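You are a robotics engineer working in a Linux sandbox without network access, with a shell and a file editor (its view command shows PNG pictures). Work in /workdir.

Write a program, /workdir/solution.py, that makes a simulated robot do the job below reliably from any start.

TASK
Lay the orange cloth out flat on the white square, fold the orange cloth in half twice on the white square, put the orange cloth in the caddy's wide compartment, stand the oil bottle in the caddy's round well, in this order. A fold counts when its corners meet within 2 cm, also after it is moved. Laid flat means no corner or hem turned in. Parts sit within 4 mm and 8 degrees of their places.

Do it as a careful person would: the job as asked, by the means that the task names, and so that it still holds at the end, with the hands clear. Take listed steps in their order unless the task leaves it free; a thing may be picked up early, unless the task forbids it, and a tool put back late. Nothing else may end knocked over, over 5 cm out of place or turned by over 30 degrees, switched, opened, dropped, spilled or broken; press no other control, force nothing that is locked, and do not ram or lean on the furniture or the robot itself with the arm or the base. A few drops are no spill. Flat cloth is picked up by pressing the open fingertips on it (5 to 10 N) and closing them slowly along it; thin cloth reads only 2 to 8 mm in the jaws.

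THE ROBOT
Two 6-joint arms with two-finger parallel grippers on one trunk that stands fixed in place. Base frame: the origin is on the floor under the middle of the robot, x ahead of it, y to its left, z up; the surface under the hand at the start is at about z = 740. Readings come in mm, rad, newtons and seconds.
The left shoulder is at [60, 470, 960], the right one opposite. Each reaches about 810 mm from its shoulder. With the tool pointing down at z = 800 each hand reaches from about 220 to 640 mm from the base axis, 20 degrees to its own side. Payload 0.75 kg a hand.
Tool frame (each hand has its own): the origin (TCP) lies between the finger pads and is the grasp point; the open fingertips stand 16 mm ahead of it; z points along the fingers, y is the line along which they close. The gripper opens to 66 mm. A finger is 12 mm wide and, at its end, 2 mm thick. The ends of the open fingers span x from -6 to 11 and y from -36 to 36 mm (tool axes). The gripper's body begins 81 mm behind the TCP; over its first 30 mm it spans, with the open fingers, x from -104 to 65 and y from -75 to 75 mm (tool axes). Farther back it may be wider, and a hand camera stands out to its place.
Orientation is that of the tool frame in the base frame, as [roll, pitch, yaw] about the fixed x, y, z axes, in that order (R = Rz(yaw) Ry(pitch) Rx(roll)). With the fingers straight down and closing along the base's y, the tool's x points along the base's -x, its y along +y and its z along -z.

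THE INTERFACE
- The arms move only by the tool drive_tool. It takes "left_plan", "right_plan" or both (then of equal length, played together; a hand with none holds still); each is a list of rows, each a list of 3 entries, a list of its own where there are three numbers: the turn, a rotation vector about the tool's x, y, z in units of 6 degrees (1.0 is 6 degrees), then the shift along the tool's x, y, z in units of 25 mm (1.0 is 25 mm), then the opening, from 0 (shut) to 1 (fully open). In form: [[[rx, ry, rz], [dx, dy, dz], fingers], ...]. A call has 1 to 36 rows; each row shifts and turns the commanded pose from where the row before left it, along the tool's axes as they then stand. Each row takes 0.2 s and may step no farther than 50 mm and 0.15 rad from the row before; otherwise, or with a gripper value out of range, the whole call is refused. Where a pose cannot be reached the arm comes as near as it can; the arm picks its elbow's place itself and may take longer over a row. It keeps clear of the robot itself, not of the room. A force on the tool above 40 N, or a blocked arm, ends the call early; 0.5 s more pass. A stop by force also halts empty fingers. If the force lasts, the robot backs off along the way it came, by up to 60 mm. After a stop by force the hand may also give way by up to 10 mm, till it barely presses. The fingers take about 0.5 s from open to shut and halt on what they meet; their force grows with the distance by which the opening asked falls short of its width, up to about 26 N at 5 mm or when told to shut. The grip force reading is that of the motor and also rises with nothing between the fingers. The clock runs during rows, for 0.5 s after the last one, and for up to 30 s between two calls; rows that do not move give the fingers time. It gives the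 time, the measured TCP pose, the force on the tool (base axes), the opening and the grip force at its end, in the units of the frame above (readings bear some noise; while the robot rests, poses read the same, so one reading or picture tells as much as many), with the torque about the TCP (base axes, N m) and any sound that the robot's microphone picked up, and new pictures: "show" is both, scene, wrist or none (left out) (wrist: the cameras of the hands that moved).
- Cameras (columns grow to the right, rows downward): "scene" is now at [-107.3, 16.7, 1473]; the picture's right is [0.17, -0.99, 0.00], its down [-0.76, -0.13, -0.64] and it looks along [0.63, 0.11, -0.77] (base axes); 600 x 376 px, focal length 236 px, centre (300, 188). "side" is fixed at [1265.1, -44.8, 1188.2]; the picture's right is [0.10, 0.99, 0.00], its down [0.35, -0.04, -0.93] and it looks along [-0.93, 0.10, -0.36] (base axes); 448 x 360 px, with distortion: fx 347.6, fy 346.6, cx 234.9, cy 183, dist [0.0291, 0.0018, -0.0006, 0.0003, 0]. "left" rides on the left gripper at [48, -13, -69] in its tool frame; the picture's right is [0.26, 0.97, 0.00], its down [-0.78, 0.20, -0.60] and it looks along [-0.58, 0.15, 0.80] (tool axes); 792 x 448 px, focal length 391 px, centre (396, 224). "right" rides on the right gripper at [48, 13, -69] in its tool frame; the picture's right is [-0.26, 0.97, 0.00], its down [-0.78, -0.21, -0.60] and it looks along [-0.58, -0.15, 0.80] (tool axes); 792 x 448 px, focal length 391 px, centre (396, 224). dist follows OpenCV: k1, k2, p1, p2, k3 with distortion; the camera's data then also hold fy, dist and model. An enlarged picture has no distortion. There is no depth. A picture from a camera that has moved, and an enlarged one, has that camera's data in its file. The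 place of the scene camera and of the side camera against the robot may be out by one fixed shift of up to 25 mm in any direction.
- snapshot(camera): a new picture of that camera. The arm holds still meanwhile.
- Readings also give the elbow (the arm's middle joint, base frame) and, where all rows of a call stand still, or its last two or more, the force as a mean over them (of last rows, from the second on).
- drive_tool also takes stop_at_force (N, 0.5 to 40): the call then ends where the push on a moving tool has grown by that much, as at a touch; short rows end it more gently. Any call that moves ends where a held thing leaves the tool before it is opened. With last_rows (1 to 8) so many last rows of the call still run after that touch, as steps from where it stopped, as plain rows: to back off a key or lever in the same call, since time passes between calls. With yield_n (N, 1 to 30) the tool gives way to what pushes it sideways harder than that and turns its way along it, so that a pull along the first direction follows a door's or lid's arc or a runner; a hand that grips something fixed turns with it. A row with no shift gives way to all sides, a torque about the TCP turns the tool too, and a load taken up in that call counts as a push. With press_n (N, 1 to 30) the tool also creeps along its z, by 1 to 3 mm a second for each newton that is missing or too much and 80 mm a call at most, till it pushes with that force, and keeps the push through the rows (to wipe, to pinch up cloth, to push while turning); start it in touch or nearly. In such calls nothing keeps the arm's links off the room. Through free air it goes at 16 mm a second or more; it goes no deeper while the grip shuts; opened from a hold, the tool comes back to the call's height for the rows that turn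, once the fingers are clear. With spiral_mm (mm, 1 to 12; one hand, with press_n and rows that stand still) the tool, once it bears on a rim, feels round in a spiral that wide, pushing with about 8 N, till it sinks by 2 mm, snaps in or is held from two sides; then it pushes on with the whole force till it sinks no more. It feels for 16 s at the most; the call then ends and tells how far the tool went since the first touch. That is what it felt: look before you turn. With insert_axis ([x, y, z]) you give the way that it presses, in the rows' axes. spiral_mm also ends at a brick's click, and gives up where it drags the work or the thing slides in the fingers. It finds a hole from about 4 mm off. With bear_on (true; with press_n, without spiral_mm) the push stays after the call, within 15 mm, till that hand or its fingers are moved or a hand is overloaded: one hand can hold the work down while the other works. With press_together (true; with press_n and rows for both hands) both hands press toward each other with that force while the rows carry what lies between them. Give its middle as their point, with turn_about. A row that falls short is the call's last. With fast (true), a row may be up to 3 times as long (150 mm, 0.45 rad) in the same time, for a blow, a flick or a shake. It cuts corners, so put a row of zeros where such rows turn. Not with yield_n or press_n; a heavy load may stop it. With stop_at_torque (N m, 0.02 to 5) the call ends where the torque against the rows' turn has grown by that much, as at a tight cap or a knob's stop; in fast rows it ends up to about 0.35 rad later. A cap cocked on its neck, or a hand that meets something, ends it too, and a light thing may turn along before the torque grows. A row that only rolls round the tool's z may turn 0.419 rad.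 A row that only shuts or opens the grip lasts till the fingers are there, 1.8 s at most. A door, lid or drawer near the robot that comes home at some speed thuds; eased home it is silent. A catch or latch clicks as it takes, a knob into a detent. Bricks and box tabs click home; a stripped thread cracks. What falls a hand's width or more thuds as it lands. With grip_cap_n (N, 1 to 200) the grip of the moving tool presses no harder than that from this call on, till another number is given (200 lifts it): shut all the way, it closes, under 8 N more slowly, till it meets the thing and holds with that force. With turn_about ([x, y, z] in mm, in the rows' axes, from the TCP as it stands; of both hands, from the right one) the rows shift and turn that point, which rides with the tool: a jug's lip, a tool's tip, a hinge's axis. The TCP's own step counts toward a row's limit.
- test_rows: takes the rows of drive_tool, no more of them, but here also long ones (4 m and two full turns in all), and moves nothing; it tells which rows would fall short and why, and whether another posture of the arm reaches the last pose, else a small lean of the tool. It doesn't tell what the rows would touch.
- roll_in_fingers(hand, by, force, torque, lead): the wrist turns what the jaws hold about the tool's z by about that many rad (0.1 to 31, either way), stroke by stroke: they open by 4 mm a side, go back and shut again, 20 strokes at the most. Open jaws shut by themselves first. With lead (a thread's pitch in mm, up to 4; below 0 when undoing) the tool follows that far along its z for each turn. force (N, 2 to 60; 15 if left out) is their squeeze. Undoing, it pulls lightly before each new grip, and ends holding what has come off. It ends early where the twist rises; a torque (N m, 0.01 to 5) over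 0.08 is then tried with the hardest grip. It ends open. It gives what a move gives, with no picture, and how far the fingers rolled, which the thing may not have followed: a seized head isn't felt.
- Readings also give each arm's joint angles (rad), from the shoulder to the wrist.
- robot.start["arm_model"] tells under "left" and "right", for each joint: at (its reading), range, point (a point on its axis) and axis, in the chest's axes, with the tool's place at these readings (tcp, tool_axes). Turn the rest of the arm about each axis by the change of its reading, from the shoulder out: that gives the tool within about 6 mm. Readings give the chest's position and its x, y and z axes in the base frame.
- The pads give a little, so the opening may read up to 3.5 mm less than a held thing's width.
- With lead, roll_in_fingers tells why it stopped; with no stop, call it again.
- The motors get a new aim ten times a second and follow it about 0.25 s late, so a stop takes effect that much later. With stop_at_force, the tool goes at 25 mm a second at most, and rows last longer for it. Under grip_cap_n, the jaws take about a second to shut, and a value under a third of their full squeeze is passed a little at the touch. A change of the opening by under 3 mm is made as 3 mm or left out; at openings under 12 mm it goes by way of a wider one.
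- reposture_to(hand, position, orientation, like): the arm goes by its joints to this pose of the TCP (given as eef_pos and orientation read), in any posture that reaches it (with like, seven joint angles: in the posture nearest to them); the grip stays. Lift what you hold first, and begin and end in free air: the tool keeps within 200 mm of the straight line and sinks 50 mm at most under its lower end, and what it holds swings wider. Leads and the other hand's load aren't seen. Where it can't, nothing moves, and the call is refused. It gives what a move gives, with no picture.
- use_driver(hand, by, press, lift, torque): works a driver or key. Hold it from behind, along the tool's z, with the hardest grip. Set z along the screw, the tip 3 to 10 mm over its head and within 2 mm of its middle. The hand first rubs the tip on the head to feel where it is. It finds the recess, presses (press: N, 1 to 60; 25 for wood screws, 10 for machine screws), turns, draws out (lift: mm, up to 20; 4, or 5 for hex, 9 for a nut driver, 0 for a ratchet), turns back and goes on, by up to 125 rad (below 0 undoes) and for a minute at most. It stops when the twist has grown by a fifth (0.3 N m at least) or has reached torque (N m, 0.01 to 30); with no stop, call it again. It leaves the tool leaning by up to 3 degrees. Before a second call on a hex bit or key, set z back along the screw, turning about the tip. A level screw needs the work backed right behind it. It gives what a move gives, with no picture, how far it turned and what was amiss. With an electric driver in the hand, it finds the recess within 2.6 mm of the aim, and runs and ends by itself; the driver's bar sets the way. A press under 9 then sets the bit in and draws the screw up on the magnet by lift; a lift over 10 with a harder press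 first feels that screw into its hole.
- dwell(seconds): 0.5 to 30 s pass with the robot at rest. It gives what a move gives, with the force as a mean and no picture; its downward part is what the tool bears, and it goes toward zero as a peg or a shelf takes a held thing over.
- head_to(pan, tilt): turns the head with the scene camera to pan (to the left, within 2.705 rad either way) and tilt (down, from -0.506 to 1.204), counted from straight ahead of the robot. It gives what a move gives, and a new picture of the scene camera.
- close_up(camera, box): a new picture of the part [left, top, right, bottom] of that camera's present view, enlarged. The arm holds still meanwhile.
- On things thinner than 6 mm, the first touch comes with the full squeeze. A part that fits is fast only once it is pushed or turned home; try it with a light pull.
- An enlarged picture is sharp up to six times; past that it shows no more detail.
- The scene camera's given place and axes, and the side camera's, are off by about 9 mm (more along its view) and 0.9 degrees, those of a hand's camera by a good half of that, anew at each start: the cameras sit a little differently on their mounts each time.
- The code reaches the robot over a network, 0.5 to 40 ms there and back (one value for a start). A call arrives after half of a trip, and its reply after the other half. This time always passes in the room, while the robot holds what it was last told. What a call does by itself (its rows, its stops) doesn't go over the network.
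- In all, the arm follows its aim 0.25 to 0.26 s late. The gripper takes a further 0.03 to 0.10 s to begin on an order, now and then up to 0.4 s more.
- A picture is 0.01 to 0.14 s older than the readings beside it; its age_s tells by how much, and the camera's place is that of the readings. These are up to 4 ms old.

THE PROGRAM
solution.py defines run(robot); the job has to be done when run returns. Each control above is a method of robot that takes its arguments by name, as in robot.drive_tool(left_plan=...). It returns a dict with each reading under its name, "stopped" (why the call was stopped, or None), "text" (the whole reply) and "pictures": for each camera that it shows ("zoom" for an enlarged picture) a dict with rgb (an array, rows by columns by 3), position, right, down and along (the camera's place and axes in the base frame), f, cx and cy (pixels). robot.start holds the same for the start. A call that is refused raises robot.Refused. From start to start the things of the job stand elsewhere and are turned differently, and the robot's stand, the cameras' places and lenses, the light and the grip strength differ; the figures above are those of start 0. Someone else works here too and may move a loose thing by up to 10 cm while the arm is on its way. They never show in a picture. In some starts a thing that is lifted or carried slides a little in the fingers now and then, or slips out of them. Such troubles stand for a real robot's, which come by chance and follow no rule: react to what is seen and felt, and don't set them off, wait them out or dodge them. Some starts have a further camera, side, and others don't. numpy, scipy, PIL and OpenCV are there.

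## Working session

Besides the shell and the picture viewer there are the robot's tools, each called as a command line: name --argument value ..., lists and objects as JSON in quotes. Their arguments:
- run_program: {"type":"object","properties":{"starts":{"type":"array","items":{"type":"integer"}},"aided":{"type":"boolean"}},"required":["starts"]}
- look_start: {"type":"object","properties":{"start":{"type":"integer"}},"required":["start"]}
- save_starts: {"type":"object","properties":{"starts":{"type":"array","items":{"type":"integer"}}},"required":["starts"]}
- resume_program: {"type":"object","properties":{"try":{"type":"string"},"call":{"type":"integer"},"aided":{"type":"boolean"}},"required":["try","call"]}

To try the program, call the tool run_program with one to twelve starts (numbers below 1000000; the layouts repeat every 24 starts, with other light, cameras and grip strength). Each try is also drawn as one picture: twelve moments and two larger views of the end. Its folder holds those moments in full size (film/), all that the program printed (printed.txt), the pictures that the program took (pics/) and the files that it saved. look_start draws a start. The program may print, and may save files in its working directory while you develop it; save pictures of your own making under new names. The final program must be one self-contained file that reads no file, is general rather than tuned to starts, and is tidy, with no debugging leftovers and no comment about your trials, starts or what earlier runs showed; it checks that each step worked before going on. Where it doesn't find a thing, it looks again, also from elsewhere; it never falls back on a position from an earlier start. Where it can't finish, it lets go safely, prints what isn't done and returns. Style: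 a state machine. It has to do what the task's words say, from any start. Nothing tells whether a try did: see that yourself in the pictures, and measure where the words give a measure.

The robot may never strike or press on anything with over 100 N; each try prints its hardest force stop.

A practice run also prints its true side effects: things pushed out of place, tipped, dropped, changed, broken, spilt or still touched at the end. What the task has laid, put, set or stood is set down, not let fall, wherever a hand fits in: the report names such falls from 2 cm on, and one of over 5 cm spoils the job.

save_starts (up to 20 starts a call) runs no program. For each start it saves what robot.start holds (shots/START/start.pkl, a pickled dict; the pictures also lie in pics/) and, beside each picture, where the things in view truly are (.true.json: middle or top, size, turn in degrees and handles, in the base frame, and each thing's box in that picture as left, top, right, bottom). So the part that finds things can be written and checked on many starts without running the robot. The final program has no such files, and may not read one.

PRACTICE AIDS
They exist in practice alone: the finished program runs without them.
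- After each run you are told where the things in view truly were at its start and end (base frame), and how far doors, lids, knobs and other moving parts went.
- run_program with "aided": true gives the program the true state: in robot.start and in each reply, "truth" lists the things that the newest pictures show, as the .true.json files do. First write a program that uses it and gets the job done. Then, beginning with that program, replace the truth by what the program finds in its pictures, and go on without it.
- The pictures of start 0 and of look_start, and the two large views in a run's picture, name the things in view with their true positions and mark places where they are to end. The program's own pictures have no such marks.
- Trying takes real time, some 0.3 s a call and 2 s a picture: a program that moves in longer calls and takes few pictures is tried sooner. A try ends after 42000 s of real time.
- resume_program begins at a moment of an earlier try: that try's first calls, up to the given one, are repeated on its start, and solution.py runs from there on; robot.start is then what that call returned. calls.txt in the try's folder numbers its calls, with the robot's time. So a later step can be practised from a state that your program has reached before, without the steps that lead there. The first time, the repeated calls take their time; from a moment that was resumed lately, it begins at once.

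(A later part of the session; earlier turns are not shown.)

```bash
cd /workdir; ls; cut -c1-230 runs/017_start2/log.txt
```

```text
__pycache__
an1.py
an10.py
an11.py
an12.py
an13.py
an14.py
an15.py
an2.py
an3.py
an4.py
an5.py
an6.py
an7.py
an8.py
an9.py
build.sh
lib.py
mk.sh
mont.py
ms.sh
old
pics
runs
shots
solution.py
src
start0
sur
t1.py
vz.py
LOOK s0 area 0.98 [[681, -117, 741], [389, -112, 743], [379, 180, 742], [647, 193, 741]] 0.95 {'top_z': 756.0}
   true sides [292.  292.2 268.3 311.9]
down     t=124.5 real=21 | l at[386.3 172.7 740.5] lag[ 0.4 -2.   4.5] F[-1.6  0.6 12.5] w31.4 off[ 0.4 -2.   0. ] | r at[392.  -99.6 740.3] lag[-0.3 -0.6  4.3] F[-6.7 -6.7 10.7] w29.1 off[-0.3 -0.6 -0.2]
shut     t=126.5 real=35 | l at[398.1 161.9 740.5] lag[ 1.2 -2.6  4.9] F[-7.8  7.3  9.8] w1.6 off[ 12.2 -12.8   0. ] | r at[404.  -85.5 740.4] lag[1.5 2.5 4.9] F[-8.7 -9.3  8.4] w2.6 off[11.7 13.5 -0.1]
## tip 0 0 [((np.float64(0.8217266384146138), np.float64(0.0)), 1.1102230246251565e-16), ((np.float64(2.3925229652095106), np.float64(0.0)), 5.551115123125783e-17)] True
laid     t=134.2 real=82 | l at[302.5 160.1 747.9] lag[ 2.5 -1.1  1.9] F[ 1.9 -1.5  3.8] w1.6 | r at[298.7 -90.4 747.3] lag[-1.3  0.9  1.3] F[ 5.   7.9 -3.6] w2.2
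LOOK tip_laid area 0.97 [[585, -126, 741], [296, -101, 741], [291, 175, 744], [570, 188, 745]] 0.95 {'top_z': 760.0}
   true sides [290.1 276.1 279.3 314.4]
dragdown t=144.2 real=104 | l at[554.2 173.  742. ] lag[-0.6 -0.   4.8] F[-9.5  6.6  8.5] w16.0 | r at[ 558.  -103.1  742.3] lag[-1.6  1.3  3.5] F[-12.   -8.4   7.6] w16.3
dragged  t=145.4 real=111 | l at[591.1 164.1 742.1] lag[-1.1 -4.2  4.8] F[-15.7   8.7   5.8] w16.0 | r at[590.5 -97.5 742.3] lag[-1.7  2.2  3.4] F[-16.6 -11.5   5.9] w16.3
LOOK tip_tugged area 1.00 [[616, -123, 741], [329, -112, 741], [328, 195, 742], [607, 181, 744]] 0.97 {'top_z': 750.0}
   true sides [287.2 307.  279.4 304.1]
down     t=151.8 real=127 | l at[605.2 167.4 742.5] lag[ 0.1 -1.2  4. ] F[-10.2   6.7   5.7] w31.7 off[ 0.1 -1.2 -0.5] | r at[ 613.8 -103.4  744.1] lag[-1.3  3.5  3.5] F[-13.  -10.7   6.3] w32.0 off[-1.3  3.5 -1. ]
shut     t=154.2 real=141 | l at[610.1 155.4 742.7] lag[4.4 2.7 4.7] F[-14.7  11.    6.9] w1.6 off[  5.  -13.3  -0.3] | r at[617.8 -93.7 744. ] lag[ 3.2 -2.7  3.8] F[-13.9 -13.5   6.5] w1.3 off[ 2.6 13.3 -1.1]
## hem 1 1 [((np.float64(0.036657113483032244), np.float64(0.28)), 2.2898349882893854e-16), ((np.float64(0.03665711348303202), np.float64(0.54)), 6.938893903907228e-18)] True
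laid     t=162.1 real=179 | l at[660.1 164.8 750.8] lag[0.1 2.7 0.2] F[-14.9  10.7   4.2] w1.6 | r at[660.5 -94.4 753.2] lag[ 0.5 -2.3  0.9] F[-13.2 -11.7   5.5] w1.0
LOOK hem_laid area 0.93 [[661, -115, 741], [393, -97, 741], [429, 192, 741], [670, 188, 754]] 0.91 {'top_z': 765.0}
   true sides [268.6 291.2 241.4 303.4]
dragdown t=170.1 real=201 | l at[414.1 188.4 741. ] lag[-0.2 -0.3  5. ] F[-3.7  3.9 12.5] w16.3 | r at[394.9 -85.5 740.7] lag[1.2 3.3 4.7] F[0.6 1.3 8.8] w15.7
dragged  t=171.4 real=209 | l at[373.7 183.8 741.6] lag[ 4.7 -0.2  5.6] F[ 6.8 -6.5  1.4] w16.3 | r at[372.9 -83.9 741. ] lag[3.9 0.1 5. ] F[ 8.5 10.4 -1.4] w15.7
LOOK hem_tugged area 0.97 [[660, -90, 741], [369, -102, 741], [394, 189, 741], [632, 216, 752]] 0.95 {'top_z': 760.0}
   true sides [291.2 292.1 239.8 307.5]
down     t=179.5 real=238 | l at[379.1 187.4 740.6] lag[-1.7 -1.   4.6] F[-5.2  4.8 12.8] w32.0 off[-1.7 -1.   0.1] | r at[379.2 -94.5 740.3] lag[-0.6 -0.4  4.3] F[-4.3 -4.7 10.5] w31.7 off[-0.6 -0.4 -0.2]
shut     t=181.4 real=253 | l at[395.9 184.3 740.8] lag[-1.  -4.1  5.3] F[-8.9  4.1  9.1] w2.2 off[15.  -4.1  0.3] | r at[393.6 -89.4 740.7] lag[-2.3  4.7  5.1] F[-8.1 -9.1  9.2] w1.9 off[13.7  4.7  0.2]
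## norm 0 0 [((np.float64(-1.5741924949385822), np.float64(0.0)), 9.497611030973019e-17), ((np.float64(1.567400158651211), np.float64(0.0)), 2.7321894746634712e-17)] True
laid     t=189.1 real=312 | l at[299.  172.9 747.2] lag[-1.  -1.5  1.2] F[ 0.7 -1.7  4. ] w1.9 | r at[ 301.4 -104.7  746.9] lag[ 1.4 -0.4  0.9] F[ 3.6  6.5 -2. ] w1.6
LOOK norm_laid area 0.94 [[569, -101, 743], [285, -115, 741], [304, 182, 741], [538, 210, 748]] 0.91 {'top_z': 769.0}
   true sides [284.4 297.6 235.8 312.6]
dragdown t=198.0 real=333 | l at[506.9 192.6 740.1] lag[-1.6  0.2  4.1] F[-8.9  6.2  9.2] w16.0 | r at[545.  -80.2 742. ] lag[1.2 0.9 3.7] F[-12.   -9.8   7.7] w15.7
dragged  t=199.3 real=339 | l at[559.8 186.3 740.4] lag[-1.4 -3.4  4.4] F[-14.3   7.8   5.9] w16.0 | r at[559.3 -75.  741.8] lag[-1.8  3.4  3.5] F[-16.  -11.4   5.8] w15.4
LOOK norm_tugged area 0.97 [[580, -106, 741], [291, -92, 741], [356, 202, 741], [594, 200, 741]] 0.94 {'top_z': 760.0}
   true sides [289.3 301.1 238.  306.3]
down     t=206.4 real=356 | l at[582.7 187.5 740.7] lag[-1.9 -2.1  4. ] F[-11.7   7.    7.5] w29.8 off[-1.9 -2.1 -0.5] | r at[576.4 -89.3 742. ] lag[0.9 1.6 3.5] F[-14.6 -10.    7.2] w30.4 off[ 0.9  1.6 -1. ]
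shut     t=208.3 real=366 | l at[576.3 180.2 741.3] lag[2.7 0.8 5. ] F[15.  -7.3  0.2] w1.9 off[-8.4 -9.4  0.1] | r at[569.4 -82.1 742.3] lag[ 4.  -2.2  4.3] F[18.7 14.4 -4. ] w1.9 off[-6.2  8.8 -0.7]
## tip 1 0 [((np.float64(-0.8272405620669653), np.float64(0.08)), 2.7755575615628914e-16), ((np.float64(0.7435557647279317), np.float64(0.28)), 1.1102230246251565e-16)] True
laid     t=215.4 real=410 | l at[299.7 167.  746.1] lag[-0.3 -1.7  0.1] F[ 2.2 -2.8  0.5] w1.9 | r at[298.5 -96.4 748.5] lag[-1.5  2.3  2.5] F[ 4.6  8.5 -3. ] w1.9
LOOK tip_laid area 1.02 [[283, -112, 756], [562, -101, 751], [550, 205, 741], [271, 178, 752]] 0.99 {'top_z': 756.0}
   true sides [279.3 306.4 280.5 290.3]
dragdown t=223.1 real=439 | l at[523.1 191.8 740.4] lag[-0.   0.8  4.4] F[-3.2  2.4  7.8] w15.4 | r at[543.8 -84.8 742.4] lag[1.8 0.6 4. ] F[-3.6 -3.5  4.4] w16.3
dragged  t=224.4 real=447 | l at[566.2 183.2 740.4] lag[-1.3 -3.6  4.4] F[-14.6   8.    5.3] w15.4 | r at[566.4 -78.1 742.2] lag[-1.1  3.1  3.7] F[-16.  -11.6   6.2] w16.3
LOOK tip_tugged area 1.02 [[302, -104, 755], [583, -104, 751], [594, 195, 741], [313, 192, 752]] 0.98 {'top_z': 755.0}
   true sides [281.  299.4 281.2 296.2]
END 227.7
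```

```bash
cd /workdir; wc -l src/*.py; cat src/r12.py; cat ms.sh; cat lib.py
```

```text
   303 src/base.py
   134 src/cloth.py
    19 src/e1.py
    36 src/e2.py
    80 src/e3.py
    25 src/exp_common.py
    14 src/grip.py
   194 src/handling.py
   110 src/job_bottle.py
   167 src/job_flat.py
   102 src/job_fold.py
    91 src/job_look.py
    51 src/r10.py
    33 src/r11.py
    22 src/r12.py
    63 src/r3.py
    85 src/r4.py
    47 src/r5.py
    31 src/r6.py
    72 src/r7.py
    24 src/r8.py
    18 src/r9.py
    79 src/things.py
   231 src/vision.py
  2031 total
def corner(h, kind, c, other, mid):
    along = unit(other - c); n = turned(along, np.pi / 2); n *= np.sign(n @ (mid - c)); d = unit(along + n)
    if kind == 'tip': return Pinch(h, c - 2 * d, d, 30.)
    if kind == 'hem': return Pinch.along_hem(h, c - 2 * along, along, n, 7., 32.)
    if kind == 'norm': return Pinch.along_hem(h, c - 2 * n, n, along, 7., 32.)
def look(J, tag):
    J.park(wide=False); J.tag = tag; o = J.see_cloth(); C = TC(J); print('   true sides', np.linalg.norm(C - np.roll(C, -1, 0), axis=1)); return Sheet(o)
def run(robot):
    J = restore(robot, ST); A = J.arms; H = J.handler; H.hang = lambda: None
    s = look(J, 's0')
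    for kind, far, away in (('tip', 0, 0), ('hem', 1, 1), ('norm', 0, 0), ('tip', 1, 0)):
        l, r = [s.tips[k].place for k in ((2, 1) if far else (3, 0))]
        P = [corner('left', kind, l, r, s.middle), corner('right', kind, r, l, s.middle)]
        print('##', kind, far, away, [(p.stance, p.askew) for p in P], H.pinch(P))
        span = norm(A.pose('left')[0] - A.pose('right')[0])
        start, end = (np.array([270, 35.]), np.array([660, 35.])) if away else (np.array([690, 35.]), np.array([300, 35.]))
        H.lay(start, end, 290., stretch=5.); H.let_go(HANDS)
        s = look(J, kind + '_laid')
        g = -1 if away else 1; ks = (3, 0) if away else (2, 1)
        H.drag({h: (s.corners[k] - [g * 25, SIDE[h] * 20], np.array([s.corners[list(ks), 0].mean() + g * 10, s.corners[list(ks), 1].mean() + SIDE[h] * 134])) for h, k in zip(HANDS, ks)})
        s = look(J, kind + '_tugged')
    print('END', A.last['time_s'])
#!/bin/sh
# ms.sh RUN START... : one strip per start of the table looks
cd /workdir; r=$1; shift; python3 - $r "$@" <<'P'
import sys,glob,cv2,numpy as np,os
r=sys.argv[1]; ims=[]; C=int(os.environ.get('C',7)); w=1820//C; h=int(w*.66); pat=os.environ.get('P','free held end').split()
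for k in sys.argv[2:]:
    fs=[f for f in sorted(glob.glob(f'runs/{r}_start{k}/[aw]*.jpg'),key=lambda f:os.path.basename(f)[1:]) if any('_'+p in os.path.basename(f) for p in pat)]
    for f in fs:
        i=cv2.imread(f); q=min(w/i.shape[1],h/i.shape[0]); i=cv2.resize(i,None,fx=q,fy=q,interpolation=cv2.INTER_AREA); t=np.zeros((h,w,3),np.uint8); t[:min(h,i.shape[0]),:min(w,i.shape[1])]=i[:h,:w]
        cv2.putText(t,k+':'+os.path.basename(f)[1:-4],(2,11),0,.42,(255,0,0),1); ims.append(t)
    while len(ims)%C and not os.environ.get('T'): ims.append(np.zeros((h,w,3),np.uint8))
while len(ims)%C: ims.append(np.zeros((h,w,3),np.uint8))
cv2.imwrite(os.environ.get('O','pics/m.png'),np.vstack([np.hstack(ims[i:i+C]) for i in range(0,len(ims),C)]))
P
import pickle,glob,sys
exec(open('/workdir/src/base.py').read()+open('/workdir/src/vision.py').read()+open('/workdir/src/cloth.py').read()+open('/workdir/src/things.py').read())
np.set_printoptions(precision=1,suppress=True,linewidth=200)
def load(f):
    d=pickle.load(open(f,'rb')); return View(d),d
def rect(v,c,size,z,k=2.0):
    g=np.stack(np.meshgrid(np.arange(size[0]/2,-size[0]/2,-1/k),np.arange(size[1]/2,-size[1]/2,-1/k),indexing='ij'),-1)+c
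    p=v.project(raised(g,z)).astype(np.float32)
    return cv2.remap(v.rgb,p[...,0],p[...,1],cv2.INTER_LINEAR).astype(np.uint8)[...,::-1].copy()
def sheet(ims,c,out='/workdir/pics/m.png'):
    h=max(i.shape[0] for i in ims); w=max(i.shape[1] for i in ims)
    W=np.zeros((h*((len(ims)+c-1)//c),w*c,3),np.uint8)
    for k,i in enumerate(ims): W[k//c*h:k//c*h+i.shape[0],k%c*w:k%c*w+i.shape[1]]=i
    cv2.imwrite(out,W)
def tru(d,name):
    return next((t for t in d['truth'] or [] if name in t['name']),None)
```

```bash
cd /workdir; cat src/base.py src/vision.py
```

```text
"""Lay a cloth flat, fold it twice, put it in a caddy and stand a bottle in the caddy's well.

Lengths are in mm and angles in rad, in the base frame. A pose is (tip, axes): the point between
the fingertips and the tool's axes as columns.
"""
import collections
import copy
import re

import cv2
import numpy as np
from scipy import ndimage, optimize
from scipy.spatial.transform import Rotation

HANDS = ("left", "right")
SIDE = {"left": 1.0, "right": -1.0}
SHOULDER = {hand: np.array([60.0, 470.0 * SIDE[hand], 960.0]) for hand in HANDS}
UPPER_ARM, FOREARM, WRIST_TO_TIP, TCP_TO_TIP = 305.9, 300.0, 216.0, 16.0
WRIST_REACH = 586.0
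LOWEST_ELBOW = (302.0, 47.0)
FRICTION = np.array([1.5, 3.3, 5.9, 3.2, 2.8, 3.1]) / 1000
LOADED_FRICTION = np.array([0.0, 9.7, 0.0, 0.0, 0.0, 0.0]) / 1000
SAG = np.array([0.0, 20.2, 12.9, 0.0, 0.0, 0.0]) / 1000
REVERSAL = np.array([1.0, 3.0, 3.0, 3.0, 3.0, 3.0]) / 1000
FULL_OPEN = 66.0
FINGER_CORNERS = np.array([[8.3, -33.8, 0.0], [8.3, 33.8, 0.0]])
STAND_FRONT, STAND_TOP = 208.0, 833.0
UP = np.array([0.0, 0.0, 1.0])

TABLE = 740.0
TABLE_FRONT, TABLE_RIGHT = 300.0, 550.0  # from the middle of the white square
SQUARE = 380.0
CLOTH = 300.0
CADDY_TOP, CADDY_FLOOR = TABLE + 40.0, TABLE + 6.0
COMPARTMENT = np.array([196.0, 190.0])
WELL, WELL_TO_COMPARTMENT = 41.5, 126.5
BOTTLE, BOTTLE_HEIGHT, CAP, CAP_HEIGHT = 40.0, 114.0, 23.5, 16.0


# ---------------------------------------------------------------- geometry

def norm(v):
    return float(np.linalg.norm(v))


def unit(v):
    return np.asarray(v, float) / (norm(v) + 1e-12)


def heading(angle):
    return np.array([np.cos(angle), np.sin(angle)])


def bearing(v):
    return float(np.arctan2(v[1], v[0]))


def wrapped(angle, period=2 * np.pi):
    return (angle + period / 2) % period - period / 2


def cross2(a, b):
    return a[..., 0] * b[..., 1] - a[..., 1] * b[..., 0]


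def turned(points, angle):
    c, s = np.cos(angle), np.sin(angle)
    return np.asarray(points, float) @ np.array([[c, s], [-s, c]])


def raised(points, z):
    points = np.asarray(points, float)[..., :2]
    return np.concatenate([points, np.full_like(points[..., :1], z)], -1)


def rectangle(middle, size, yaw=0.0):
    return middle[:2] + turned(np.array([[-0.5, -0.5], [0.5, -0.5], [0.5, 0.5], [-0.5, 0.5]]) * size, yaw)


def spin(vector):
    return cv2.Rodrigues(np.asarray(vector, float))[0]


def attitude(yaw=0.0, tilt=0.0):
    """Tool axes with the fingers down, leaning by tilt toward the heading yaw; the jaws close level."""
    return spin(UP * yaw) @ spin([0.0, -tilt, 0.0]) @ np.diag([-1.0, 1.0, -1.0])


# ---------------------------------------------------------------- the arms

def radial(hand, point):
    return bearing(np.asarray(point)[:2] - SHOULDER[hand][:2])


def extension(hand, tip, axes):
    """How far the arm is stretched; low poses count for more, since the elbow stays above the shoulder."""
    wrist = tip - WRIST_TO_TIP * axes[:, 2] - SHOULDER[hand]
    from_elbow = np.hypot(max(norm(wrist[:2]) - LOWEST_ELBOW[0], 0.0), min(wrist[2] - LOWEST_ELBOW[1], 0.0))
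    return max(norm(wrist), WRIST_REACH + from_elbow - (FOREARM - 8.0))


def joint_lines(hand, tip, axes):
    """A point on each joint's axis, and the axis, with the elbow up."""
    shoulder, wrist = SHOULDER[hand], tip - WRIST_TO_TIP * axes[:, 2]
    along, length = unit(wrist - shoulder), norm(wrist - shoulder)
    across = unit(np.cross(UP, along))
    foot = (UPPER_ARM ** 2 - FOREARM ** 2 + length ** 2) / (2 * length)
    elbow = shoulder + foot * along + np.sqrt(max(UPPER_ARM ** 2 - foot ** 2, 0.0)) * np.cross(along, across)
    forearm = unit(wrist - elbow)
    return ([shoulder, shoulder, elbow, wrist, wrist, wrist],
            [UP, across, across, forearm, unit(np.cross(forearm, axes[:, 2])), axes[:, 2]])


def wrist_bend(hand, tip, axes):
    """How far the tool is bent down from the forearm's line; at zero the wrist locks."""
    _, lines = joint_lines(hand, tip, axes)
    return float(np.arctan2(np.cross(lines[3], axes[:, 2]) @ lines[1], lines[3] @ axes[:, 2]))


def wrist_roll(hand, tip, axes):
    """The angle of the last joint, which can't pass half a turn."""
    bend = joint_lines(hand, tip, axes)[1][4]
    return float(np.arctan2(np.cross(axes[:, 1], bend) @ axes[:, 2], bend @ axes[:, 1]))


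def swing_and_twist(hand, before, after):
    """The swing of the tool's z and the twist about it from one pose to another, the way round that the wrist can go."""
    normal = np.cross(before[1][:, 2], after[1][:, 2])
    swing = unit(normal) * np.arctan2(norm(normal), before[1][:, 2] @ after[1][:, 2])
    swung = spin(swing) @ before[1]
    twist = bearing(swung.T @ after[1][:, 0])
    roll = wrist_roll(hand, *before)
    roll += wrapped(wrist_roll(hand, after[0], swung) - roll) - twist
    return swing, twist + 2 * np.pi * np.round(roll / (2 * np.pi))


def displaced(lines, offsets, tip, axes):
    """The pose after each joint has turned by its offset."""
    for point, axis, angle in list(zip(*lines, offsets))[::-1]:
        turn = spin(axis * angle)
        tip, axes = point + turn @ (tip - point), turn @ axes
    return tip, axes


def within_reach(hand, tip, axes):
    """The axes, leant away from the shoulder or toward it just as far as the arm needs."""
    across = raised(heading(radial(hand, tip) + np.pi / 2), 0.0)
    for _ in range(180):
        if extension(hand, tip, axes) <= WRIST_REACH:
            break
        axes = spin(-0.01 * across) @ axes
    for _ in range(90):
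        back = spin(0.01 * across) @ axes
        if wrist_bend(hand, tip, axes) >= 0.3 or extension(hand, tip, back) > WRIST_REACH:
            break
        axes = back
    return axes


def level_attitude(hand, tip, yaw, most_tilt=0.8):
    """The most upright (yaw, tilt) with level jaws, as near to yaw as the arm reaches; or None."""
    outward = radial(hand, tip)
    wanted = wrapped(yaw - outward, np.pi)
    for share in np.linspace(1.0, 0.0, 11):
        swing = wanted * share
        for tilt in np.arange(0.0, most_tilt + 0.01, 0.02):
            if extension(hand, tip, attitude(outward + swing, tilt)) <= WRIST_REACH - 3:
                if abs(np.sin(swing)) * np.sin(tilt) < 0.3:
                    return outward + swing, tilt
                break
    return None


def joint_turns(lines, before, after):
    """How far each joint turns on a short way between two poses."""
    effect = np.array([np.append(np.cross(axis, after[0] - point), 200 * axis) for point, axis in zip(*lines)]).T
    change = np.append(after[0] - before[0], 200 * Rotation.from_matrix(after[1] @ before[1].T).as_rotvec())
    return np.linalg.solve(effect.T @ effect + 25 * np.eye(6), effect.T @ change)


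def joint_lag(lines, tip, axes, trend):
    """How far each joint rests from its command, by weight and by friction against its trend (-1 to 1)."""
    load = np.array([axis @ np.cross(tip - 120 * axes[:, 2] - point, -UP) for point, axis in zip(*lines)]) / 500
    return SAG * load - trend * (FRICTION + LOADED_FRICTION * load)


class Arms:
    """Drives both hands to true poses, allowing for the joints' offsets, sag and friction."""

    def __init__(self, robot):
        self.robot = robot
        self.last = robot.start
        self.offsets = {hand: np.zeros(6) for hand in HANDS}
        self.trend = {hand: np.zeros(6) for hand in HANDS}
        self.opening = {hand: self.width(hand) if self.width(hand) > 12 else 0.0 for hand in HANDS}
        self.sent, self.aims = {}, {}
        for hand in HANDS:
            self.take_over(hand)

    def take_over(self, hand):
        """Rows are relative to the robot's own command; this makes that command known."""
        self.sent[hand], self.aims[hand] = self.reading(hand), self.pose(hand)
        try:
            self.last = self.robot.reposture_to(hand=hand, position=self.last[hand + "_eef_pos"],
                                                orientation=self.last[hand + "_orientation"],
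                                                like=self.last[hand + "_joint angles"])
        except self.robot.Refused:
            pass

    def reading(self, hand):
        axes = Rotation.from_euler("xyz", self.last[hand + "_orientation"]).as_matrix()
        return np.array(self.last[hand + "_eef_pos"]) + TCP_TO_TIP * axes[:, 2], axes

    def pose(self, hand):
        reading = self.reading(hand)
        return displaced(joint_lines(hand, *reading), self.offsets[hand], *reading)

    def aim(self, hand):
        return self.aims[hand]

    def miss(self, hand):
        return self.pose(hand)[0] - self.aims[hand][0]

    def width(self, hand):
        return self.last[hand + "_grip_width"]

    def rows(self, hand, track):
        """The rows for a track, the command and trend that they end with, and whether they fell behind."""
        rows, behind = [], False
        (tip, axes), before, trend = self.sent[hand], self.aims[hand], self.trend[hand]
        for *wanted, opening in track:
            lines = joint_lines(hand, *wanted)
            trend = np.clip(trend + joint_turns(lines, before, wanted) / REVERSAL, -1, 1)
            new_tip, new_axes = displaced(lines, -self.offsets[hand] - joint_lag(lines, *wanted, trend), *wanted)
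            shift = axes.T @ (new_tip - TCP_TO_TIP * new_axes[:, 2] - tip + TCP_TO_TIP * axes[:, 2])
            turn = Rotation.from_matrix(axes.T @ new_axes).as_rotvec()
            behind = norm(shift) > 50.0 or norm(turn) > 0.152
            shift = shift * min(1.0, 49.5 / (norm(shift) + 1e-9)) * (norm(shift) > 0.02)
            turn = turn * min(1.0, 0.148 / (norm(turn) + 1e-9)) * (norm(turn) > 1e-4)
            rows.append([(np.degrees(turn) / 6).tolist(), (shift / 25).tolist(),
                         float(np.clip(opening / FULL_OPEN, 0, 1))])
            new_axes = axes @ spin(turn)
            tip, axes = tip + axes @ shift + TCP_TO_TIP * (new_axes[:, 2] - axes[:, 2]), new_axes
            before = wanted
        return rows, (tip, axes), trend, behind

    def play(self, tracks, through_slips=True, **options):
        """Plays a (tip, axes, opening) for each row and hand. False if something cut it short.

        Thin cloth that settles in the jaws reads like a slip, so the caller checks whether it is really gone.
        """
        count = len(next(iter(tracks.values())))
        first, spare = 0, 3
        while first < count:
            plans = {hand: self.rows(hand, track[first:first + 36]) for hand, track in tracks.items()}
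            if spare and count - first < 36 and any(plan[3] for plan in plans.values()):
                tracks = {hand: track + track[-1:] for hand, track in tracks.items()}
                count, spare = count + 1, spare - 1
                continue
            self.last = self.robot.drive_tool(**{hand + "_plan": plans[hand][0] for hand in plans}, **options)
            stopped = self.last["stopped"] or ""
            cut = bool(stopped) or "out of reach" in self.last["text"]
            for hand, (rows, end, trend, _) in plans.items():
                self.opening[hand] = rows[-1][2] * FULL_OPEN
                if stopped:
                    self.sent[hand], self.aims[hand] = self.reading(hand), self.pose(hand)
                elif cut:
                    self.take_over(hand)
                else:
                    self.sent[hand], self.trend[hand] = end, trend
                    self.aims[hand] = tracks[hand][first + len(rows) - 1][:2]
            slip = re.search(r"row (\d+).*left the tool", stopped)
            if cut and not (slip and through_slips):
                return False
            first += int(slip.group(1)) if slip else 36
        return True

    def move(self, paths, speed=220.0, **options):
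        """Moves hands together through equally many waypoints (tip, axes, opening); None keeps a value."""
        now = {hand: (*self.aim(hand), self.opening[hand]) for hand in paths}
        tracks = {hand: [] for hand in paths}
        for points in zip(*paths.values()):
            goals, turns, count = {}, {}, 1.0
            for hand, point in zip(paths, points):
                tip, axes, opening = (old if new is None else new
                                      for old, new in zip(now[hand], (*point, None, None)))
                goals[hand] = (tip, within_reach(hand, tip, axes), opening)
                turns[hand] = swing_and_twist(hand, now[hand][:2], goals[hand][:2])
                count = max(count, norm(tip - now[hand][0]) / (0.2 * speed), norm(np.append(*turns[hand])) / 0.135)
            for share in np.linspace(0, 1, int(np.ceil(count - 1e-6)) + 1)[1:]:
                for hand in paths:
                    tip = now[hand][0] + share * (goals[hand][0] - now[hand][0])
                    swing, twist = turns[hand]
                    axes = within_reach(hand, tip, spin(share * swing) @ now[hand][1] @ spin(share * twist * UP))
                    opening = goals[hand][2]
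                    if opening > 12:
                        opening = max(12.0, now[hand][2] + share * (opening - now[hand][2]))
                    tracks[hand].append((tip, axes, opening))
            now = goals
        return self.play(tracks, **options)

    def rest(self, hands, rows=1, **options):
        return self.play({hand: [(*self.aim(hand), self.opening[hand])] * rows for hand in hands}, **options)


# ---------------------------------------------------------------- pictures

class View:
    """A picture with the place and axes of its camera."""

    def __init__(self, picture):
        self.rgb = np.asarray(picture["rgb"], np.float32)
        self.position = np.array(picture["position"], float)
        u, _, vt = np.linalg.svd(np.column_stack([picture[k] for k in ("right", "down", "along")]))
        self.axes = u @ vt
        self.f = float(picture["f"])
        self.centre = np.array([picture["cx"], picture["cy"]], float) - 0.5
        self.size = np.array(self.rgb.shape[1::-1])

    def placed(self, position, axes):
        other = copy.copy(self)
        other.position, other.axes = position, axes
        return other

    def project(self, points):
        local = (np.asarray(points, float) - self.position) @ self.axes
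        return self.centre + self.f * local[..., :2] / np.maximum(local[..., 2:], 1.0)

    def rays(self, pixels):
        flat = (np.asarray(pixels, float) - self.centre) / self.f
        return np.concatenate([flat, np.ones_like(flat[..., :1])], -1) @ self.axes.T

    def on_plane(self, pixels, z):
        rays = self.rays(pixels)
        return self.position[:2] + rays[..., :2] * (z - self.position[2]) / np.minimum(rays[..., 2:], -1e-3)

    def inside(self, pixels, margin=0):
        return np.all((pixels >= margin) & (pixels <= self.size - 1 - margin), -1)

    def clear_of_stand(self, pixels):
        return self.on_plane(pixels, STAND_TOP)[..., 0] > STAND_FRONT

    def region(self, corners):
        """The pixels that a flat convex outline covers."""
        corners = np.asarray(corners, float)
        rim = np.concatenate([np.linspace(a, b, 20) for a, b in zip(corners, np.roll(corners, -1, 0))])
        rim = rim[(rim - self.position) @ self.axes[:, 2] > 20]
        mask = np.zeros(self.rgb.shape[:2], np.uint8)
        if len(rim) > 2:
            cv2.fillConvexPoly(mask, cv2.convexHull(np.round(self.project(rim)).astype(np.int32)), 1)
        return mask > 0


def sample(image, pixels):
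    pixels = np.asarray(pixels, float)
    return ndimage.map_coordinates(image, [pixels[..., 1], pixels[..., 0]], order=1, mode="nearest")


def warmth(rgb):
    return (rgb[..., 0] - rgb[..., 2]) / (rgb[..., 0] + rgb[..., 2] + 6.0)


def square_rim(view, middle, slack=90.0, z=TABLE):
    """Pixels on the border between the white square and the wood."""
    rgb = cv2.GaussianBlur(view.rgb, (0, 0), 1.0)
    warm, blue = warmth(rgb), rgb[..., 2]
    core = view.region(raised(rectangle(middle, SQUARE - 120), z))
    if core.sum() < 200:
        return np.zeros((0, 2))
    level = np.percentile(blue[core], 85)
    white = np.median(warm[core & (blue > 0.8 * level)])
    around = view.region(raised(rectangle(middle, SQUARE + 250), z)) & (warm > white + 0.05) & (blue > 0.3 * level)
    if around.sum() < 200:
        return np.zeros((0, 2))
    wood = np.median(warm[around])
    pale = (warm < (white + wood) / 2) & (blue > 0.45 * level)
    labels, count = ndimage.label(cv2.morphologyEx(pale.astype(np.uint8), cv2.MORPH_OPEN, np.ones((5, 5))))
    mask = labels == 1 + np.argmax(np.bincount(labels[core], minlength=count + 2)[1:])
    outlines, _ = cv2.findContours(mask.astype(np.uint8), cv2.RETR_EXTERNAL, cv2.CHAIN_APPROX_NONE)
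    if not outlines:
        return np.zeros((0, 2))
    pixels = max(outlines, key=len)[::4, 0].astype(float)
    near_rim = np.abs(np.abs(view.on_plane(pixels, z) - middle[:2]).max(1) - SQUARE / 2) < slack
    pixels = pixels[view.inside(pixels, 8) & near_rim & view.clear_of_stand(pixels)]
    soft = cv2.GaussianBlur(mask.astype(np.float32), (0, 0), 3.0)
    outward = -np.stack([sample(np.gradient(soft, axis=a), pixels) for a in (1, 0)], -1)
    outward /= np.linalg.norm(outward, axis=1, keepdims=True) + 1e-9
    steps = np.linspace(-4, 4, 33)
    profile = sample(blue, pixels[:, None] + steps[:, None] * outward[:, None])
    share = (profile - profile[:, -1:]) / np.maximum(profile[:, :1] - profile[:, -1:], 1.0)
    edge = pixels + outward * (np.clip(share, 0, 1).mean(1, keepdims=True) - 0.5) * 8.25
    beyond = sample(warm, pixels + 6 * outward)
    good = (np.abs(beyond - wood) < 0.6 * (wood - white)) & (profile[:, -1] > 0.3 * profile[:, 0])
    return edge[good & (profile[:, -1] < 0.92 * profile[:, 0])]


def rim_misfit(view, pixels, middle, yaw, z=TABLE):
    """How many pixels each rim point lies off the nearest side of the square."""
    local = turned(view.on_plane(pixels, z) - middle[:2], -yaw)
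    side = np.argmax(np.stack([-local[:, 1], local[:, 0], local[:, 1], -local[:, 0]]), 0)
    corners = raised(rectangle(middle, SQUARE, yaw), z) - view.position
    normals = np.cross(corners, np.roll(corners, -1, 0))
    normals /= np.linalg.norm((normals @ view.axes)[:, :2], axis=1, keepdims=True)
    return view.f * np.sum(view.rays(pixels) * normals[side], 1)


def rough_square(view):
    """The middle of the square from its far and side edges (the robot may hide the near one), or None."""
    step = 5.0
    grid = np.stack(np.meshgrid(np.arange(150, 950, step), np.arange(-500, 500, step), indexing="ij"), -1)
    pixels = view.project(raised(grid, TABLE))
    blue = np.log(sample(view.rgb[..., 2], pixels) + 10)
    half, contrasts = SQUARE / 2 / step, []
    for size, outward in (((4, 56), (1, 0)), ((56, 4), (0, 1)), ((56, 4), (0, -1))):
        band = ndimage.uniform_filter(blue, size, mode="nearest")
        inner, outer = (ndimage.shift(band, -np.multiply(outward, half + d), order=0, mode="nearest") for d in (-3, 3))
        contrasts.append(np.minimum(inner - outer, 0.8))
    score = np.min(contrasts, 0) + 0.2 * np.mean(contrasts, 0)
    best = np.unravel_index(np.argmax(score), score.shape)
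    return grid[best] if np.min(contrasts, 0)[best] > 0.06 else None


def finger_corners(views):
    """The pixels of the open fingertips' top corners, from what stays dark in all of a hand's pictures."""
    grey = np.max([view.rgb.mean(2) for view in views], 0)
    rows, columns = np.indices(grey.shape)
    corners = []
    for expected in views[0].project(FINGER_CORNERS):
        window = np.hypot(columns - expected[0], rows - expected[1]) < 85
        dark = window & (grey < 0.45 * np.percentile(grey[window], 80))
        labels, count = ndimage.label(cv2.morphologyEx(dark.astype(np.uint8), cv2.MORPH_OPEN, np.ones((3, 3))))
        if not count:
            return None
        pixels = np.argwhere(labels == 1 + np.argmax(np.bincount(labels.ravel())[1:]))[:, ::-1]
        height = pixels @ unit((0.5 * np.sign(views[0].centre[0] - expected[0]), -1))
        corners.append(pixels[height > height.max() - 1.5].mean(0))
        if norm(corners[-1] - expected) > 75:
            return None
    return np.array(corners)


def robust_fit(misfit, spread, start=None, scales=(20.0, 3.0, 0.7)):
    """Least squares that shrugs off stray points; spread is how far each unknown is expected to stray."""
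    x = np.zeros(len(spread)) if start is None else start
    for scale in scales:
        def residuals(x):
            off = misfit(x)
            return np.concatenate([np.sign(off) * scale * np.sqrt(np.log1p((off / scale) ** 2)), x / spread])
        x = optimize.least_squares(residuals, x, x_scale=spread, method="lm", max_nfev=25 * len(x), ftol=1e-4).x
    return x


class Eyes:
    """Takes pictures and gives them the true places of their cameras."""

    CAMERA_SPREAD = np.array([12.0, 12.0, 16.0, 0.015, 0.015, 0.015])
    ARM_SPREAD = np.array([0.02, 0.008, 0.008, 0.06, 0.03, 0.05, 5.0, 5.0, 5.0, 0.01, 0.01, 0.01])

    def __init__(self, robot, arms):
        self.robot, self.arms = robot, arms
        self.whole = None
        self.mount = {hand: np.zeros(6) for hand in HANDS}

    def turn_head(self, pan, tilt):
        self.arms.last = self.robot.head_to(pan=pan, tilt=tilt)
        self.whole = View(self.arms.last["pictures"]["scene"])

    def scene(self, points):
        """A close-up of the scene camera that takes in these points."""
        pixels = self.whole.project(points)
        low = np.clip(np.floor(pixels.min(0)), 0, self.whole.size - 20)
        high = np.clip(np.ceil(pixels.max(0)), low + 20, self.whole.size)
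        reply = self.robot.close_up(camera="scene", box=[int(v) for v in (*low, *high)])
        return View(reply["pictures"]["zoom"]).placed(self.whole.position, self.whole.axes)

    def raw_wrist(self, hand):
        """The hand's picture of the last call, with the camera's place in the tool frame and the read pose."""
        view = View(self.arms.last["pictures"][hand])
        tip, axes = self.arms.reading(hand)
        local = view.placed(axes.T @ (view.position - tip), axes.T @ view.axes)
        return local, (tip, axes), joint_lines(hand, tip, axes)

    @staticmethod
    def mounted(local, mount):
        return local.placed(local.position + mount[:3], spin(mount[3:]) @ local.axes)

    def true_wrist(self, shot, errors):
        local, pose, lines = shot
        local = self.mounted(local, errors[6:])
        tip, axes = displaced(lines, errors[:6], *pose)
        return local.placed(tip + axes @ local.position, axes @ local.axes)

    def wrist(self, hand):
        return self.true_wrist(self.raw_wrist(hand), np.concatenate([self.arms.offsets[hand], self.mount[hand]]))

    def calibrate(self, middle, scene, shots):
        """Fits the square's place, the joints' offsets and the cameras' mounts to the square's rim.

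        Gives the square's middle and yaw, or None if the pictures don't agree.
        """
        fingers = {hand: finger_corners([shot[0] for shot in shots[hand]]) for hand in HANDS}
        spread = np.concatenate([[100.0, 100.0, 0.1], self.CAMERA_SPREAD, self.ARM_SPREAD, self.ARM_SPREAD])

        def unpack(x):
            errors = dict(zip(HANDS, (x[9:21], x[21:33])))
            views = [scene.placed(scene.position + x[3:6], spin(x[6:9]) @ scene.axes)]
            views += [self.true_wrist(shot, errors[hand]) for hand in HANDS for shot in shots[hand]]
            return middle + x[:2], x[2], errors, views

        def misfit(x):
            centre, yaw, errors, views = unpack(x)
            parts = [rim_misfit(view, rim, centre, yaw) * (2.0 if view is views[0] else 0.4)
                     for view, rim in zip(views, rims)]
            for hand in HANDS:
                if fingers[hand] is not None:
                    seen = self.mounted(shots[hand][0][0], errors[hand][6:]).project(FINGER_CORNERS)
                    parts.append(np.repeat((seen - fingers[hand]).ravel() * 0.15, 16))
            return np.concatenate(parts)

        x = np.zeros(len(spread))
        for slack, scales in ((90.0, (20.0, 3.0)), (25.0, (3.0, 0.7))):
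            centre, _, _, views = unpack(x)
            rims = [square_rim(view, centre, slack) for view in views]
            x = robust_fit(misfit, spread, x, scales)
        centre, yaw, errors, views = unpack(x)
        fits = [len(rim) > 40 and np.median(np.abs(rim_misfit(view, rim, centre, yaw))) < 2.0
                for view, rim in zip(views, rims)]
        good = [sum(fits[1:1 + len(shots["left"])]), sum(fits[1 + len(shots["left"]):])]
        if not fits[0] or min(good) < 3:
            return None
        self.whole = self.whole.placed(views[0].position, views[0].axes)
        for hand in HANDS:
            self.arms.offsets[hand], self.mount[hand] = errors[hand][:6], errors[hand][6:]
        return centre, yaw
```

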